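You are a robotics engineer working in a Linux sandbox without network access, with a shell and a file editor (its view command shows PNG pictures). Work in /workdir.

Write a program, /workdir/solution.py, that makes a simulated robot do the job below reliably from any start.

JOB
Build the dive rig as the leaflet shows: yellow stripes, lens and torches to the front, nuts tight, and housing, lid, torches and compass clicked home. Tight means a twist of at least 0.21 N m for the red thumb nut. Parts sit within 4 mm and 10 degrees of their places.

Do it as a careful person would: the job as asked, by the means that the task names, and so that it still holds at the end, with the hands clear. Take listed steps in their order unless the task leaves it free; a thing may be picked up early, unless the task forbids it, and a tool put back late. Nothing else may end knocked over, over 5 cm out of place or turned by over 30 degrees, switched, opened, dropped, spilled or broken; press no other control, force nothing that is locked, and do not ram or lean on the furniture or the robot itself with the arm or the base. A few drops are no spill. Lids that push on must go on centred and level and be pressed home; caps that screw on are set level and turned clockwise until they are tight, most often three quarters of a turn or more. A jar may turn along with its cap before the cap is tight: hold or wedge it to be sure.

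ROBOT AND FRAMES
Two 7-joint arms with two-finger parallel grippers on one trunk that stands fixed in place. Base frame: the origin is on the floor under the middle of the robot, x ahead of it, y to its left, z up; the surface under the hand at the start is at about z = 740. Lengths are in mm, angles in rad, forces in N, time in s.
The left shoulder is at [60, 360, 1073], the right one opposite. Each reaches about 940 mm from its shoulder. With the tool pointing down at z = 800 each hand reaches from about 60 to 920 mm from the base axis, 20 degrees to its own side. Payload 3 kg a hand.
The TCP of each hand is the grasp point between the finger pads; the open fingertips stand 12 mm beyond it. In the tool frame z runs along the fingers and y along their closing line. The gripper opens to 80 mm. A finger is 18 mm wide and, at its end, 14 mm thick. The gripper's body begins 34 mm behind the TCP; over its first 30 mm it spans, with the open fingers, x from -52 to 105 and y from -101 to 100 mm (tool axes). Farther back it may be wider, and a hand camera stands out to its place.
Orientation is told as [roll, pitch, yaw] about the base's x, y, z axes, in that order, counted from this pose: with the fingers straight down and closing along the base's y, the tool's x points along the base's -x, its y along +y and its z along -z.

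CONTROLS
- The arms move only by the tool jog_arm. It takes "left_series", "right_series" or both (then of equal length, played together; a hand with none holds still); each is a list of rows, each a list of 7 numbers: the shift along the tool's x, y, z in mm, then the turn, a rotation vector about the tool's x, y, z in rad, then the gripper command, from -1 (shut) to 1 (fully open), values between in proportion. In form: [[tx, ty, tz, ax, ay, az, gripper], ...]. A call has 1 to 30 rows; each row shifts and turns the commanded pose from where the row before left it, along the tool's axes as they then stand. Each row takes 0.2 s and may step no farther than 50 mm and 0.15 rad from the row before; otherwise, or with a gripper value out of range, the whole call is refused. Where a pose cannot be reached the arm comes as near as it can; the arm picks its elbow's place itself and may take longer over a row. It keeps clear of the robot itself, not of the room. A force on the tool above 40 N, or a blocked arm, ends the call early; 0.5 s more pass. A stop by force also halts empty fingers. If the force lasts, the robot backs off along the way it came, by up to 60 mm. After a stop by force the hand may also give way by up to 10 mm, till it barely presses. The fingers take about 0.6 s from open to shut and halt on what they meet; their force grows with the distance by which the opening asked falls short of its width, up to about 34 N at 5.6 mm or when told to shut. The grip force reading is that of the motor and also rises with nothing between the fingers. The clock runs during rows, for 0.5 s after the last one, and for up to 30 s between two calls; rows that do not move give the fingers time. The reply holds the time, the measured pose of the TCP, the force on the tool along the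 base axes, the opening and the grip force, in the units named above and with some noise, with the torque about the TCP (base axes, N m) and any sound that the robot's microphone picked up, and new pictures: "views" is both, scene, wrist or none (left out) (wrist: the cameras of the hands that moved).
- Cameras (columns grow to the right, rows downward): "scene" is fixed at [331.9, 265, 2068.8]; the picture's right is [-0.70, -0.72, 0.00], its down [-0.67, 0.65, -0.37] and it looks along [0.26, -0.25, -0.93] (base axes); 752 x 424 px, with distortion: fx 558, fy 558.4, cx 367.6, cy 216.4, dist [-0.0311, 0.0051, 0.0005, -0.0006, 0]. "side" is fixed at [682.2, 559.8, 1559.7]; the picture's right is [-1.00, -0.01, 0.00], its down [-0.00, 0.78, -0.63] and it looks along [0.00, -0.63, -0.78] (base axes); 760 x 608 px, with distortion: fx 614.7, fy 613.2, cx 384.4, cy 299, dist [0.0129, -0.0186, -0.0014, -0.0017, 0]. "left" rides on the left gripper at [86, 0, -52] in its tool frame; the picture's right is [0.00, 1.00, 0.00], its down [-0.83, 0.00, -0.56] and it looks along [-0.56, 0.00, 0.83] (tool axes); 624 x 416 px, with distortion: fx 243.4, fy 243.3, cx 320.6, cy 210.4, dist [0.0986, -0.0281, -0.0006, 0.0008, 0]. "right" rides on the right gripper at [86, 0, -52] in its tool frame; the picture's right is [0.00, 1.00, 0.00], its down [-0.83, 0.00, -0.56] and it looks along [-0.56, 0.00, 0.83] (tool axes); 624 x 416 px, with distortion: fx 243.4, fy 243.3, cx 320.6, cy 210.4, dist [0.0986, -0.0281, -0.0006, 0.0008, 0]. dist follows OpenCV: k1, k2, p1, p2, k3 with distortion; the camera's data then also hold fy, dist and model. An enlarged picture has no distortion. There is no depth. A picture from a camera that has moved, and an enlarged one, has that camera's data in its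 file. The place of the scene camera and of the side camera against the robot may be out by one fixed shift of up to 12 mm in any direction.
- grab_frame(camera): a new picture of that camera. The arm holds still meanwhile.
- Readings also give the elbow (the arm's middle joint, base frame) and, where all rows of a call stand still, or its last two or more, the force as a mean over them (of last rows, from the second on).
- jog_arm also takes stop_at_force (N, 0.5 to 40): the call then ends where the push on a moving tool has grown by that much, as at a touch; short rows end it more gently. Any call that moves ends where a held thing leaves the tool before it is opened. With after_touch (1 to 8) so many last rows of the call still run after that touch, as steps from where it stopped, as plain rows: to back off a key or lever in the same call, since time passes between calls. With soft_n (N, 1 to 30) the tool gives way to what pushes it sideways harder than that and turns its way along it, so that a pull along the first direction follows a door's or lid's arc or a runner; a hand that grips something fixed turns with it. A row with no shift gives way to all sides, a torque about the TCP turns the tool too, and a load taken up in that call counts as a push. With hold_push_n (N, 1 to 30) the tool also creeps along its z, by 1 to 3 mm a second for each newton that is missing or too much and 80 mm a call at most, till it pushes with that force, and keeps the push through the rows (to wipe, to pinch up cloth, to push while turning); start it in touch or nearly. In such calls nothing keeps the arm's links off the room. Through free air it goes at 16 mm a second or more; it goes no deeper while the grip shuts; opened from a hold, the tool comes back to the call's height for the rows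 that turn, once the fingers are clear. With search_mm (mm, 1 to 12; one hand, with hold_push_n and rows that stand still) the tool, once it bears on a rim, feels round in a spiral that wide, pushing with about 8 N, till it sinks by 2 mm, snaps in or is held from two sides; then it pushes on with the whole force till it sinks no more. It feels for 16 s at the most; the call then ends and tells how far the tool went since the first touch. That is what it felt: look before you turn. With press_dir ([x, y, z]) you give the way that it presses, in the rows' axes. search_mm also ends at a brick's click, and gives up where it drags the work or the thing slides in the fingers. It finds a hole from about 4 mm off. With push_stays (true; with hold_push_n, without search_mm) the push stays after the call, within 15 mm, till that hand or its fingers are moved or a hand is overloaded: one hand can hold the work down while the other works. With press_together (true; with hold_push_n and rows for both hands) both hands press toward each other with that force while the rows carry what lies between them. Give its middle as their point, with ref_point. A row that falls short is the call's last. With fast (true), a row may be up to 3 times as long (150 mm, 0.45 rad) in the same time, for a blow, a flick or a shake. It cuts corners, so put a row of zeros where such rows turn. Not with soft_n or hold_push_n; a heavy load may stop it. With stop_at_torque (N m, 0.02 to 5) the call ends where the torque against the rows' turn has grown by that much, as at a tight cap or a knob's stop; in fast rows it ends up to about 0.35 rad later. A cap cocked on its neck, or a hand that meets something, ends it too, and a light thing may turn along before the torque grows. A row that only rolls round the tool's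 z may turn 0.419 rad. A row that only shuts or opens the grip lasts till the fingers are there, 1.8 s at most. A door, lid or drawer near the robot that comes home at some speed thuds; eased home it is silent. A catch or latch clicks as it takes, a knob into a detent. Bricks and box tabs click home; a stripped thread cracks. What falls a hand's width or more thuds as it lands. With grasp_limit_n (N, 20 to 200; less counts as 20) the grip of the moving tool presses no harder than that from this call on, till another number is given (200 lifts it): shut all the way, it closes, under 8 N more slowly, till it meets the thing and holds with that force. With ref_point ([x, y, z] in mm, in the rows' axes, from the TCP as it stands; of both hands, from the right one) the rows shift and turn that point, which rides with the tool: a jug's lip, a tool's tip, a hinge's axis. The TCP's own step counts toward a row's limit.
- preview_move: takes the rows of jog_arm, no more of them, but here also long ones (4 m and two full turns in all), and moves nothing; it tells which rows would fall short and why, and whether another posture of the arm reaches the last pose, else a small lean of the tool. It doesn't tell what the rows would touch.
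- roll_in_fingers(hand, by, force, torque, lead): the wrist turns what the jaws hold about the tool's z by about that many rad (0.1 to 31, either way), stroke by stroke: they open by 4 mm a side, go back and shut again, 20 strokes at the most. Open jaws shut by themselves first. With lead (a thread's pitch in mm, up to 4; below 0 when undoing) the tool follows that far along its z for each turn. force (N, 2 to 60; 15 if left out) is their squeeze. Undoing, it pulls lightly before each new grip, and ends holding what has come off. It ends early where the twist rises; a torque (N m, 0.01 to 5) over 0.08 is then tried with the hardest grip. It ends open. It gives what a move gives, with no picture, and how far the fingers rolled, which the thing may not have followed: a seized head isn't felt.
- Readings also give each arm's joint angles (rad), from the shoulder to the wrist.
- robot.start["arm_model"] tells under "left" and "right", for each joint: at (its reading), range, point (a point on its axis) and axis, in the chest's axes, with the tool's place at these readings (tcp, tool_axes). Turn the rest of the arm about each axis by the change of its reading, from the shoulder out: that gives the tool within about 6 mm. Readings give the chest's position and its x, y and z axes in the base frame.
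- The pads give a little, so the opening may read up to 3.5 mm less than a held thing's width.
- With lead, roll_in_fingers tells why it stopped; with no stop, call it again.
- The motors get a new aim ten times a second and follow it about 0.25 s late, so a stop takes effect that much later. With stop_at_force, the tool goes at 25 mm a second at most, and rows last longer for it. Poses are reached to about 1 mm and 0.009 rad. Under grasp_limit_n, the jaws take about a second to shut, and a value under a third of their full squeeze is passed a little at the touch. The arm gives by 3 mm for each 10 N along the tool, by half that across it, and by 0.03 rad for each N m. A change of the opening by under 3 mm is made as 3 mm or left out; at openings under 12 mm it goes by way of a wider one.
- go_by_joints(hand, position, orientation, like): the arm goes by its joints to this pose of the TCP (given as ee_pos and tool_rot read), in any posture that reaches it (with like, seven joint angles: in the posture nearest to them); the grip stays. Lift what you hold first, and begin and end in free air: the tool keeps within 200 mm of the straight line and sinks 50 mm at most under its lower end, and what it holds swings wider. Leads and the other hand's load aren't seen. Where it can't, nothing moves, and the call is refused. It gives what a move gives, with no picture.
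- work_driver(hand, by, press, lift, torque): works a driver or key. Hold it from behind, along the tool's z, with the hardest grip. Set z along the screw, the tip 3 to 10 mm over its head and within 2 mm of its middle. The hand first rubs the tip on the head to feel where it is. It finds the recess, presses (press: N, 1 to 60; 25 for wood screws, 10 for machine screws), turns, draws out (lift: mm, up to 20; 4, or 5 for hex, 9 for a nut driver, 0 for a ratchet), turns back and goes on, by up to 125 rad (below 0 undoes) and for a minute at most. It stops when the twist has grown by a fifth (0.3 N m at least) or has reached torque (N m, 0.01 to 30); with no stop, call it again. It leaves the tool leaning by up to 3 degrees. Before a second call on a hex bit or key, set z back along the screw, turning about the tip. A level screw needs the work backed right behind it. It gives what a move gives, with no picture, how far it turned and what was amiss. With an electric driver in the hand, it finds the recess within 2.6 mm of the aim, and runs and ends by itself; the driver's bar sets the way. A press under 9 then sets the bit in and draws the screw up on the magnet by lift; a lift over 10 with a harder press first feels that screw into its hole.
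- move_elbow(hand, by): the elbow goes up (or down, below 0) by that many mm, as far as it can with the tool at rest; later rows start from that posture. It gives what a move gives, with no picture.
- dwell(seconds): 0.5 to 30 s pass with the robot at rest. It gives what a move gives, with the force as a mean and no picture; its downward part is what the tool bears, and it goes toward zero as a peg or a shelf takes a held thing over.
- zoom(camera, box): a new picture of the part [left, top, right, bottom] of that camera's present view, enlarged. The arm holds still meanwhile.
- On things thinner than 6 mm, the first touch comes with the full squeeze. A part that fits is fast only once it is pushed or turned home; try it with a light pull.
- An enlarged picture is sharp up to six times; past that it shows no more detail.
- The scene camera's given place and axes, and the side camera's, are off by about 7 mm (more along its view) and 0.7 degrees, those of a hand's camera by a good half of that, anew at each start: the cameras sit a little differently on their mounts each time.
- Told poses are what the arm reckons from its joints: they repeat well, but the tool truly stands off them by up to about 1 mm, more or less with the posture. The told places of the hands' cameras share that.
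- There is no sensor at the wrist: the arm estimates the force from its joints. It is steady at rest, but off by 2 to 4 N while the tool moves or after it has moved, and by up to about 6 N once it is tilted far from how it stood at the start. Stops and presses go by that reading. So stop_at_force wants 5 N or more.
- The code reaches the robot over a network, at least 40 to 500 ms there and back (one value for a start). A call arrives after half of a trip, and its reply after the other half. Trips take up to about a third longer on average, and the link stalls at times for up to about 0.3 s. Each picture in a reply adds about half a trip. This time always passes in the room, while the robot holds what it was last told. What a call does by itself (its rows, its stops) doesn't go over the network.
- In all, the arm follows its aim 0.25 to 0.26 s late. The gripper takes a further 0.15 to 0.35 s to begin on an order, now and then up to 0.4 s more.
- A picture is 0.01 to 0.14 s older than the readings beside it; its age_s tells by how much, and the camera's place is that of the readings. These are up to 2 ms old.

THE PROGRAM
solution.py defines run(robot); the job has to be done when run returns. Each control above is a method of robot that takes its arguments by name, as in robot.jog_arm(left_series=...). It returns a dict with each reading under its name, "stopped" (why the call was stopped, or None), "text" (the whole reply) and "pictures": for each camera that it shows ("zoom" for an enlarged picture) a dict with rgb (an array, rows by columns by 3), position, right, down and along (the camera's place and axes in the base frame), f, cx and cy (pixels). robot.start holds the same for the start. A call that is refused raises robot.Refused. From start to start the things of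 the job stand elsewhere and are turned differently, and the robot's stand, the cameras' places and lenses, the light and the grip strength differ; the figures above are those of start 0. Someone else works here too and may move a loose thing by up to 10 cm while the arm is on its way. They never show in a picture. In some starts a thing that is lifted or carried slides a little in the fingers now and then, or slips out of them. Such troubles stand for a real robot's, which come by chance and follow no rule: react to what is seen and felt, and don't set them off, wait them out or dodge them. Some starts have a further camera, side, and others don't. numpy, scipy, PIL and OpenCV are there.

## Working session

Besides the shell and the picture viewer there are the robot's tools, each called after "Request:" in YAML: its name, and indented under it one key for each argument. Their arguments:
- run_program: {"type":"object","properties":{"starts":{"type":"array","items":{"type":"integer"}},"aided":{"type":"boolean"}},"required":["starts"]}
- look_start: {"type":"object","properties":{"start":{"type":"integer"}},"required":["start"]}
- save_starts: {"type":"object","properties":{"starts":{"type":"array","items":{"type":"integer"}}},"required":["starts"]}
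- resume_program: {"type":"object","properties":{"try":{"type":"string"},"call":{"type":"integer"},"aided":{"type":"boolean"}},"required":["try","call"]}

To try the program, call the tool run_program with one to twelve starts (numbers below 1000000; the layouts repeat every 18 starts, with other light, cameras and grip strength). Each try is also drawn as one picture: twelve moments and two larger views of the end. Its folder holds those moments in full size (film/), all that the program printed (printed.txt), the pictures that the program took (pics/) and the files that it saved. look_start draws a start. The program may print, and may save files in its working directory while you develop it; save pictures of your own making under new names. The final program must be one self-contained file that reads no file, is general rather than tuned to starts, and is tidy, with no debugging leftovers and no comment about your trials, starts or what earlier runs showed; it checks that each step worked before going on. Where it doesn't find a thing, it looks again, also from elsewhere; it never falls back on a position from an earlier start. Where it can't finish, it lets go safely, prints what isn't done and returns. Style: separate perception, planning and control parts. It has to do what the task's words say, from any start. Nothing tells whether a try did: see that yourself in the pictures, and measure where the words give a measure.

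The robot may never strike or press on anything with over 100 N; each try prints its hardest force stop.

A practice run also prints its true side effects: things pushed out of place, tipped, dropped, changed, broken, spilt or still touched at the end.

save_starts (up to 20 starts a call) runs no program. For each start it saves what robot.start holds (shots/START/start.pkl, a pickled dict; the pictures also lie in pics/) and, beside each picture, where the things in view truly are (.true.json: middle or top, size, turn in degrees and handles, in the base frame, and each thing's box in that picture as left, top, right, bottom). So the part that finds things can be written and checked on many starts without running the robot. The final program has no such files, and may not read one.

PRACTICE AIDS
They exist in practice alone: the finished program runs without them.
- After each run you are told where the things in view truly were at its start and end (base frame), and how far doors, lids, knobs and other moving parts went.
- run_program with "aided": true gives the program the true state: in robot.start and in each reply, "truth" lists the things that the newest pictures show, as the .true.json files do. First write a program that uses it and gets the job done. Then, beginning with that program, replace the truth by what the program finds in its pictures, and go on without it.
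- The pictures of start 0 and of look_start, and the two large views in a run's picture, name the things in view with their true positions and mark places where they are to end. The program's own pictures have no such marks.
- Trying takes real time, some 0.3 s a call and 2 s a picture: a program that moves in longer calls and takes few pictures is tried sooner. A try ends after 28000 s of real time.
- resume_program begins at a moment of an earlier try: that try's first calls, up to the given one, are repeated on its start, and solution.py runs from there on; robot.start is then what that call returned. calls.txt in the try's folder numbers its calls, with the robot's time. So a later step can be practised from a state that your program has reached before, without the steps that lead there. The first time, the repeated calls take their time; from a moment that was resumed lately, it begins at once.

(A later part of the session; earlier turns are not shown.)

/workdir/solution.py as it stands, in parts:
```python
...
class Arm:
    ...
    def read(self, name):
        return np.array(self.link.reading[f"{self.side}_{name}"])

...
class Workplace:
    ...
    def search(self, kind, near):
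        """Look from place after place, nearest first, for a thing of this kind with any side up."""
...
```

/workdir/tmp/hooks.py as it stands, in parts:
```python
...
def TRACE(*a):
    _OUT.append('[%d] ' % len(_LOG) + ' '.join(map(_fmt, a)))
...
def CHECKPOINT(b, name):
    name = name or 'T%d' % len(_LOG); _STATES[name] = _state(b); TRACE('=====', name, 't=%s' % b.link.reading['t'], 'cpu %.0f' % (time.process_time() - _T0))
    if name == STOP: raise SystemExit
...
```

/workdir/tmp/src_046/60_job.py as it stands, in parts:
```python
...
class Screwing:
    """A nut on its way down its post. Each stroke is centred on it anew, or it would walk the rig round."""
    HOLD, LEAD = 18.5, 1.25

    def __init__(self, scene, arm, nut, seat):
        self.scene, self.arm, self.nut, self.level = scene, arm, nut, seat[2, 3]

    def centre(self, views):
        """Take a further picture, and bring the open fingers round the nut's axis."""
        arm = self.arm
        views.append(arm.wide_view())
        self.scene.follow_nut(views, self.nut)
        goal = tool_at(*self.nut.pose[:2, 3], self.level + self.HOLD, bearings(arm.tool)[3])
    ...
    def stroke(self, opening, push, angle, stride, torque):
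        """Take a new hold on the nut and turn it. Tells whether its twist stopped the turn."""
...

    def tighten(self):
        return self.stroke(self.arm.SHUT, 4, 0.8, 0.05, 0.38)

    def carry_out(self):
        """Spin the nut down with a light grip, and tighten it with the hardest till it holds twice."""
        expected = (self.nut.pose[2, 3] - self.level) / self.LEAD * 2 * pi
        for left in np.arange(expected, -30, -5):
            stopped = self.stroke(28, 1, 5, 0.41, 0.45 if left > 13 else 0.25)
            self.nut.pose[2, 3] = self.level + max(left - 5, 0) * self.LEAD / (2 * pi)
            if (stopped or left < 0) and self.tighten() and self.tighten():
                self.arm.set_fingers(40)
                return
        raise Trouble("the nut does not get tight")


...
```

Request:
resume_program:
  try: "047_start102"
  call: 404
  aided: true

```text
start 102: the program ran to its end; ended at 1246 s after 224 calls; force stops 0; side effects: none; picture: runs/048_start102/film.png
truly, at the start (base frame, mm): blue rig base middle [715.0, 86.0, 805.0], turned -89.0 degrees; steel trim weight middle [603.0, 245.0, 746.0], turned 23.0 degrees; black hand grip middle [829.0, 449.0, 786.0], turned -90.0 degrees; steel trim weight middle [749.0, 345.0, 750.0], turned -23.0 degrees; black hand grip middle [821.0, 371.0, 786.0], turned -3.0 degrees; white rig camera middle [833.0, 316.0, 766.0], turned -174.0 degrees; orange slide filter middle [636.0, 332.0, 766.0], turned -90.0 degrees; blue top bar middle [723.0, -257.0, 771.0], turned 0.0 degrees; yellow float middle [741.0, -107.0, 766.0], turned -90.0 degrees; yellow float middle [741.0, -175.0, 766.0], turned -90.0 degrees; open-top rig housing middle [750.0, 444.0, 763.0],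 turned -90.0 degrees; teal housing lid middle [625.0, 445.0, 752.0], turned -90.0 degrees; red thumb nut middle [665.0, -101.0, 752.0], turned -75.0 degrees; red thumb nut middle [673.0, -175.0, 752.0], turned -90.0 degrees; black dive torch middle [819.0, -113.0, 779.0], turned -90.0 degrees; black dive torch middle [819.0, -181.0, 779.0], turned -90.0 degrees
truly, at the end (base frame, mm): blue rig base middle [474.0, -1.0, 805.0], turned -91.0 degrees; steel trim weight middle [476.0, 91.0, 758.0], turned -53.0 degrees; black hand grip middle [472.0, -93.0, 806.0], turned 88.0 degrees; steel trim weight middle [472.0, -93.0, 758.0], turned 141.0 degrees; black hand grip middle [477.0, 91.0, 806.0], turned -3.0 degrees; white rig camera middle [477.0, -2.0, 778.0], turned -90.0 degrees; orange slide filter middle [454.0, -1.0, 785.0], turned -91.0 degrees; blue top bar middle [473.0, 0.0, 865.0], turned -91.0 degrees; yellow float middle [741.0, -107.0, 766.0], turned -90.0 degrees; yellow float middle [741.0, -175.0, 766.0], turned -90.0 degrees; open-top rig housing middle [473.0, -1.0, 771.0], turned -91.0 degrees; teal housing lid middle [478.0, -1.0, 798.0], turned -91.0 degrees; red thumb nut middle [665.0, -101.0, 752.0], turned -75.0 degrees; red thumb nut middle [476.0, 91.0, 864.0], turned -93.0 degrees; black dive torch middle [819.0, -113.0, 779.0], turned -90.0 degrees; black dive torch middle [819.0, -181.0, 779.0], turned -90.0 degrees
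calls 224
```

```bash
cd /workdir && cp tmp/final_046.py solution.py && grep -v "\] nut " runs/048*/trace.txt | cut -c1-420
```

```text
[2] LAB begin | a 20 Tz 0.02 q7 2.8 w 39.50 Fz 0.3 bar -90
[11] LAB A 0 loose | a -13 Tz 0.05 q7 -44.1 w 36.50 Fz -0.9 bar -90
[13] LAB A 0 shut | a -13 Tz 0.15 q7 -44.6 w 29.20 Fz -1.3 bar -90
[14] LAB A 0 step | a -7 Tz 0.12 q7 -39.3 w 29.20 Fz -1.5 bar -90
[15] LAB A 0 step | a -1 Tz 0.19 q7 -34.2 w 29.20 Fz -0.4 bar -90
[16] LAB A 0 step | a 1 Tz 0.26 q7 -31.7 w 29.20 Fz -1.0 bar -90
[17] LAB A 0 step | a 4 Tz 0.34 q7 -28.9 w 29.20 Fz 0.1 bar -90
[18] LAB A 0 step | a 7 Tz 0.23 q7 -26.3 w 29.20 Fz -1.5 bar -90
[19] LAB A 0 step | a 9 Tz 0.22 q7 -23.6 w 29.20 Fz -1.1 bar -90
[20] LAB A 0 step | a 10 Tz 0.22 q7 -21.0 w 29.20 Fz 0.1 bar -90
[21] LAB A 0 step | a 10 Tz 0.13 q7 -18.1 w 29.20 Fz -1.7 bar -90
[22] LAB A 0 step | a 10 Tz 0.31 q7 -15.6 w 28.90 Fz -1.3 bar -90
[23] LAB A 0 step | a 10 Tz 0.06 q7 -12.5 w 28.70 Fz -0.5 bar -90
[24] LAB A 0 step | a 10 Tz 0.03 q7 -10.1 w 28.60 Fz -1.1 bar -90
[25] LAB A 0 step | a 10 Tz 0.28 q7 -7.4 w 28.60 Fz -0.7 bar -90
[26] LAB A 0 step | a 13 Tz 0.32 q7 -5.0 w 28.60 Fz -0.9 bar -90
[27] LAB A 0 step | a 15 Tz 0.23 q7 -2.5 w 28.60 Fz -0.8 bar -90
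[28] LAB A 0 open | a 15 Tz 0.11 q7 -2.0 w 36.50 Fz -1.1 bar -90
[37] LAB A 1 loose | a -14 Tz 0.11 q7 -44.8 w 36.50 Fz -0.4 bar -90
[39] LAB A 1 shut | a -14 Tz 0.15 q7 -44.7 w 29.20 Fz 6.9 bar -90
[40] LAB A 1 step | a -9 Tz 0.20 q7 -39.3 w 29.20 Fz 6.2 bar -90
[41] LAB A 1 step | a -3 Tz 0.31 q7 -34.2 w 29.20 Fz 7.3 bar -90
[42] LAB A 1 step | a 0 Tz 0.18 q7 -31.7 w 29.20 Fz 7.2 bar -90
[43] LAB A 1 step | a 2 Tz 0.30 q7 -29.2 w 29.20 Fz 6.6 bar -90
[44] LAB A 1 step | a 4 Tz 0.21 q7 -26.1 w 29.20 Fz 6.2 bar -90
[45] LAB A 1 step | a 5 Tz 0.16 q7 -23.6 w 29.20 Fz 7.0 bar -90
[46] LAB A 1 step | a 5 Tz 0.21 q7 -20.9 w 29.00 Fz 6.0 bar -90
[47] LAB A 1 step | a 5 Tz 0.09 q7 -18.3 w 28.80 Fz 3.0 bar -90
[48] LAB A 1 step | a 5 Tz -0.03 q7 -15.5 w 28.60 Fz 4.8 bar -90
[49] LAB A 1 step | a 6 Tz 0.23 q7 -13.2 w 28.60 Fz 5.7 bar -90
[50] LAB A 1 step | a 8 Tz 0.30 q7 -10.4 w 28.60 Fz 4.7 bar -90
[51] LAB A 1 step | a 10 Tz 0.23 q7 -8.0 w 28.60 Fz 5.0 bar -90
[52] LAB A 1 step | a 13 Tz 0.26 q7 -5.3 w 28.60 Fz 4.3 bar -90
[53] LAB A 1 step | a 15 Tz 0.42 q7 -2.7 w 28.60 Fz 3.6 bar -90
[54] LAB A 1 open | a 15 Tz 0.09 q7 -2.6 w 36.50 Fz -0.7 bar -90
[63] LAB A 2 loose | a -14 Tz -0.08 q7 -44.5 w 35.60 Fz -2.7 bar -90
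[65] LAB A 2 shut | a -14 Tz -0.09 q7 -44.6 w 29.20 Fz -2.0 bar -90
[66] LAB A 2 step | a -9 Tz 0.08 q7 -39.6 w 29.20 Fz -1.4 bar -90
[67] LAB A 2 step | a -3 Tz 0.04 q7 -34.6 w 29.20 Fz -0.5 bar -90
[68] LAB A 2 step | a 0 Tz 0.28 q7 -31.9 w 29.20 Fz -1.4 bar -90
[69] LAB A 2 step | a 3 Tz 0.09 q7 -29.1 w 29.20 Fz -2.1 bar -90
[70] LAB A 2 step | a 5 Tz 0.19 q7 -26.5 w 29.20 Fz -1.7 bar -90
[71] LAB A 2 step | a 8 Tz 0.28 q7 -24.1 w 29.20 Fz -1.8 bar -90
[72] LAB A 2 step | a 10 Tz 0.37 q7 -21.5 w 29.20 Fz -1.3 bar -90
[73] LAB A 2 step | a 10 Tz 0.25 q7 -18.8 w 29.20 Fz -2.6 bar -90
[74] LAB A 2 step | a 10 Tz 0.22 q7 -16.1 w 29.20 Fz -1.6 bar -90
[75] LAB A 2 step | a 10 Tz 0.10 q7 -13.3 w 28.90 Fz -1.5 bar -90
[76] LAB A 2 step | a 10 Tz 0.12 q7 -10.4 w 28.60 Fz -0.6 bar -90
[77] LAB A 2 step | a 10 Tz 0.30 q7 -7.9 w 28.60 Fz -1.9 bar -90
[78] LAB A 2 step | a 12 Tz 0.35 q7 -5.4 w 28.60 Fz -1.4 bar -90
[79] LAB A 2 step | a 14 Tz 0.28 q7 -2.9 w 28.60 Fz -0.6 bar -90
[80] LAB A 2 open | a 14 Tz 0.06 q7 -2.3 w 36.50 Fz -1.4 bar -90
[89] LAB A 3 loose | a -14 Tz -0.09 q7 -45.1 w 36.50 Fz 0.3 bar -90
[91] LAB A 3 shut | a -14 Tz 0.03 q7 -45.3 w 29.20 Fz 7.6 bar -90
[92] LAB A 3 step | a -8 Tz 0.11 q7 -40.3 w 29.20 Fz 7.2 bar -90
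[93] LAB A 3 step | a -3 Tz 0.05 q7 -35.2 w 29.20 Fz 6.8 bar -90
[94] LAB A 3 step | a 0 Tz 0.18 q7 -32.9 w 29.20 Fz 6.3 bar -90
[95] LAB A 3 step | a 2 Tz 0.22 q7 -29.9 w 29.20 Fz 6.5 bar -90
[96] LAB A 3 step | a 5 Tz 0.06 q7 -27.6 w 29.20 Fz 5.8 bar -90
[97] LAB A 3 step | a 7 Tz 0.27 q7 -24.5 w 29.20 Fz 6.6 bar -90
[98] LAB A 3 step | a 8 Tz 0.29 q7 -21.9 w 29.20 Fz 6.7 bar -90
[99] LAB A 3 step | a 8 Tz 0.13 q7 -19.3 w 29.20 Fz 6.2 bar -90
[100] LAB A 3 step | a 8 Tz 0.13 q7 -16.8 w 29.00 Fz 5.2 bar -90
[101] LAB A 3 step | a 8 Tz 0.04 q7 -14.0 w 28.70 Fz 4.8 bar -90
[102] LAB A 3 step | a 8 Tz 0.17 q7 -11.3 w 28.60 Fz 5.5 bar -90
[103] LAB A 3 step | a 10 Tz 0.36 q7 -8.8 w 28.60 Fz 5.2 bar -90
[104] LAB A 3 step | a 12 Tz 0.36 q7 -6.5 w 28.60 Fz 4.0 bar -90
[105] LAB A 3 step | a 14 Tz 0.41 q7 -3.7 w 28.60 Fz 3.5 bar -90
[106] LAB A 3 open | a 14 Tz 0.02 q7 -3.1 w 36.50 Fz 0.1 bar -90
[115] LAB B slow 4 loose | a -15 Tz 0.04 q7 -45.0 w 36.50 Fz -1.2 bar -90
[120] LAB B slow 4 turned | a 24 Tz 0.23 q7 23.1 w 29.20 Fz 3.0 bar -90
[121] LAB B slow 4 open | a 24 Tz -0.02 q7 23.3 w 36.10 Fz -0.2 bar -90
[126] LAB B slow 4 turned | a 25 Tz 0.44 q7 91.3 w 28.60 Fz 5.4 bar -90
[127] LAB B slow 4 open | a 25 Tz 0.00 q7 91.4 w 35.50 Fz -0.9 bar -90
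[137] LAB B fast 4 loose | a -16 Tz -0.03 q7 -37.8 w 35.80 Fz -1.1 bar -90
[142] LAB B fast 4 turned | a 25 Tz 0.02 q7 30.2 w 28.80 Fz 3.5 bar -90
[143] LAB B fast 4 open | a 25 Tz 0.12 q7 30.2 w 35.80 Fz 1.3 bar -90
[148] LAB B fast 4 turned | a 26 Tz 0.22 q7 98.4 w 29.20 Fz 3.5 bar -90
[149] LAB B fast 4 open | a 26 Tz 0.00 q7 99.0 w 36.00 Fz -1.4 bar -90
[159] LAB B slow 0 loose | a -14 Tz 0.06 q7 -40.0 w 35.50 Fz -2.4 bar -90
[164] LAB B slow 0 turned | a 20 Tz 0.07 q7 29.0 w 28.60 Fz -1.5 bar -91
[165] LAB B slow 0 open | a 20 Tz 0.01 q7 29.1 w 35.60 Fz -0.9 bar -91
[170] LAB B slow 0 turned | a 21 Tz 0.32 q7 96.5 w 29.00 Fz -0.5 bar -91
[171] LAB B slow 0 open | a 21 Tz -0.01 q7 96.5 w 36.00 Fz -0.6 bar -91
[181] LAB B fast 0 loose | a -15 Tz 0.00 q7 -37.7 w 36.50 Fz -1.0 bar -90
[186] LAB B fast 0 turned | a 25 Tz 0.01 q7 30.7 w 28.90 Fz -1.7 bar -91
[187] LAB B fast 0 open | a 25 Tz 0.05 q7 30.8 w 35.80 Fz -1.4 bar -91
[192] LAB B fast 0 turned | a 25 Tz 0.43 q7 98.9 w 28.90 Fz -0.7 bar -92
[193] LAB B fast 0 open | a 25 Tz 0.13 q7 99.0 w 35.90 Fz -1.8 bar -92
[203] LAB C 0.21 loose | a -15 Tz 0.07 q7 -37.5 w 36.50 Fz -1.1 bar -91
[204]    ! roll_in_fingers 1189.60 the twist at the wrist rose to the torque asked for | fingers rolled: 0.559 / strokes: 2 / stopped: the twist at the wrist rose to the torque asked for
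[204] LAB C 0.21 rolled | a 7 Tz 0.05 q7 -34.7 w 45.50 Fz -0.6 bar -91
[204] chest axes: [[1.0, 0.0, 0.0], [0.0, 1.0, 0.0], [0.0, 0.0, 1.0]]
fingers rolled: 0.559
strokes: 2
stopped: the twist at the wrist rose to the torque asked for
[213] LAB C 0.30 loose | a -15 Tz 0.01 q7 -46.4 w 36.50 Fz -2.5 bar -91
[214]    ! roll_in_fingers 1216.30 the twist at the wrist rose to the torque asked for | fingers rolled: 0.733 / strokes: 2 / stopped: the twist at the wrist rose to the torque asked for
[214] LAB C 0.30 rolled | a 19 Tz -0.08 q7 4.7 w 44.50 Fz -1.5 bar -91
[214] chest axes: [[1.0, 0.0, 0.0], [0.0, 1.0, 0.0], [0.0, 0.0, 1.0]]
fingers rolled: 0.733
strokes: 2
stopped: the twist at the wrist rose to the torque asked for
[223] LAB C 0.45 loose | a -15 Tz 0.05 q7 -44.2 w 36.50 Fz -1.8 bar -91
[224]    ! roll_in_fingers 1245.70 the twist at the wrist rose to the torque asked for | fingers rolled: 1.065 / strokes: 2 / stopped: the twist at the wrist rose to the torque asked for
[224] LAB C 0.45 rolled | a 22 Tz -0.09 q7 -17.0 w 45.50 Fz -1.9 bar -91
[224] chest axes: [[1.0, 0.0, 0.0], [0.0, 1.0, 0.0], [0.0, 0.0, 1.0]]
fingers rolled: 1.065
strokes: 2
stopped: the twist at the wrist rose to the torque asked for
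```

```bash
cd /workdir && cmp solution.py tmp/final_046.py && echo "solution.py is the clean final build" && diff -r src tmp/src_046 && echo "src unchanged"; python3 - <<'E'
import re,numpy as np,glob
rows=[];base={}
for l in open(glob.glob('/workdir/runs/048*/trace.txt')[0]):
    m=re.search(r'LAB A (\d) (\w+) \| a (-?\d+) Tz (-?[\d.]+)',l)
    if m: rows.append((int(m[1]),m[2],int(m[3]),float(m[4])))
for c in range(4): base[c]=np.mean([r[3] for r in rows if r[0]==c and r[1] in('loose','open')])
P=np.array([(b[2],b[3]-base[b[0]]) for a,b in zip(rows,rows[1:]) if b[1]=='step' and b[2]-a[2]>=2])
for lo,hi in((-10,-1),(0,4),(5,9),(10,12),(13,15)):
    m=(P[:,0]>=lo)&(P[:,0]<=hi); print(lo,hi,m.sum(),'%.3f +- %.3f'%(P[m,1].mean(),P[m,1].std()/m.sum()**.5))
m=P[:,0]>=0; print(np.polyfit(P[m,0],P[m,1],1))
E
```

```text
solution.py is the clean final build
src unchanged
-10 -1 8 0.104 +- 0.018
0 4 9 0.188 +- 0.024
5 9 7 0.197 +- 0.027
10 12 5 0.332 +- 0.046
13 15 6 0.268 +- 0.041
[0.00883278 0.1682202 ]
```

```bash
cd /workdir && python3 - <<'E'
p='src/60_job.py'
s=open(p).read()
for old,new in [
('''    def tighten(self):
        return self.stroke(self.arm.SHUT, 4, 0.8, 0.05, 0.38)
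''','''    def tighten(self, torque):
        return self.stroke(self.arm.SHUT, 4, 0.8, 0.05, torque)
'''),
('''"""Spin the nut down with a light grip, and tighten it with the hardest till it holds twice."""''',
 '''"""Spin the nut down with a light grip, tighten it with the hardest till it holds twice, and nip it up."""'''),
('''            if (stopped or left < 0) and self.tighten() and self.tighten():
''','''            if (stopped or left < 0) and self.tighten(self.TIGHT) and self.tighten(self.TIGHT):
                self.tighten(self.MOST)
'''),
('''    HOLD, LEAD = 18.5, 1.25
''','''    HOLD, LEAD = 18.5, 1.25
    TIGHT, MOST = 0.38, 0.5
''')]:
    assert s.count(old)==1,old
    s=s.replace(old,new)
open(p,'w').write(s)
E
python3 tmp/build.py final && python3 tmp/lint.py; cp solution.py tmp/final_049.py; diff tmp/final_046.py solution.py; grep -c "TRACE\|CHECKPOINT\|pickle\|truth" solution.py
```

```text
attrs never read set()
long []
lines 2808 trail []
3blank []
[(2048, '                print(f"Warning: {line}.")'), (2766, '                print(f"Trying again: {trouble}.")'), (2803, '        print(f"Stopping: {trouble}.")'), (2807, '    print(f"Not done: {\', \'.join(missing)}." if missing else "The rig is built.")')]
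2637a2638
>     TIGHT, MOST = 0.38, 0.5
2668,2669c2669,2670
<     def tighten(self):
<         return self.stroke(self.arm.SHUT, 4, 0.8, 0.05, 0.38)
---
>     def tighten(self, torque):
>         return self.stroke(self.arm.SHUT, 4, 0.8, 0.05, torque)
2672c2673
<         """Spin the nut down with a light grip, and tighten it with the hardest till it holds twice."""
---
>         """Spin the nut down with a light grip, tighten it with the hardest till it holds twice, and nip it up."""
2677c2678,2679
<             if (stopped or left < 0) and self.tighten() and self.tighten():
---
>             if (stopped or left < 0) and self.tighten(self.TIGHT) and self.tighten(self.TIGHT):
>                 self.tighten(self.MOST)
0
```

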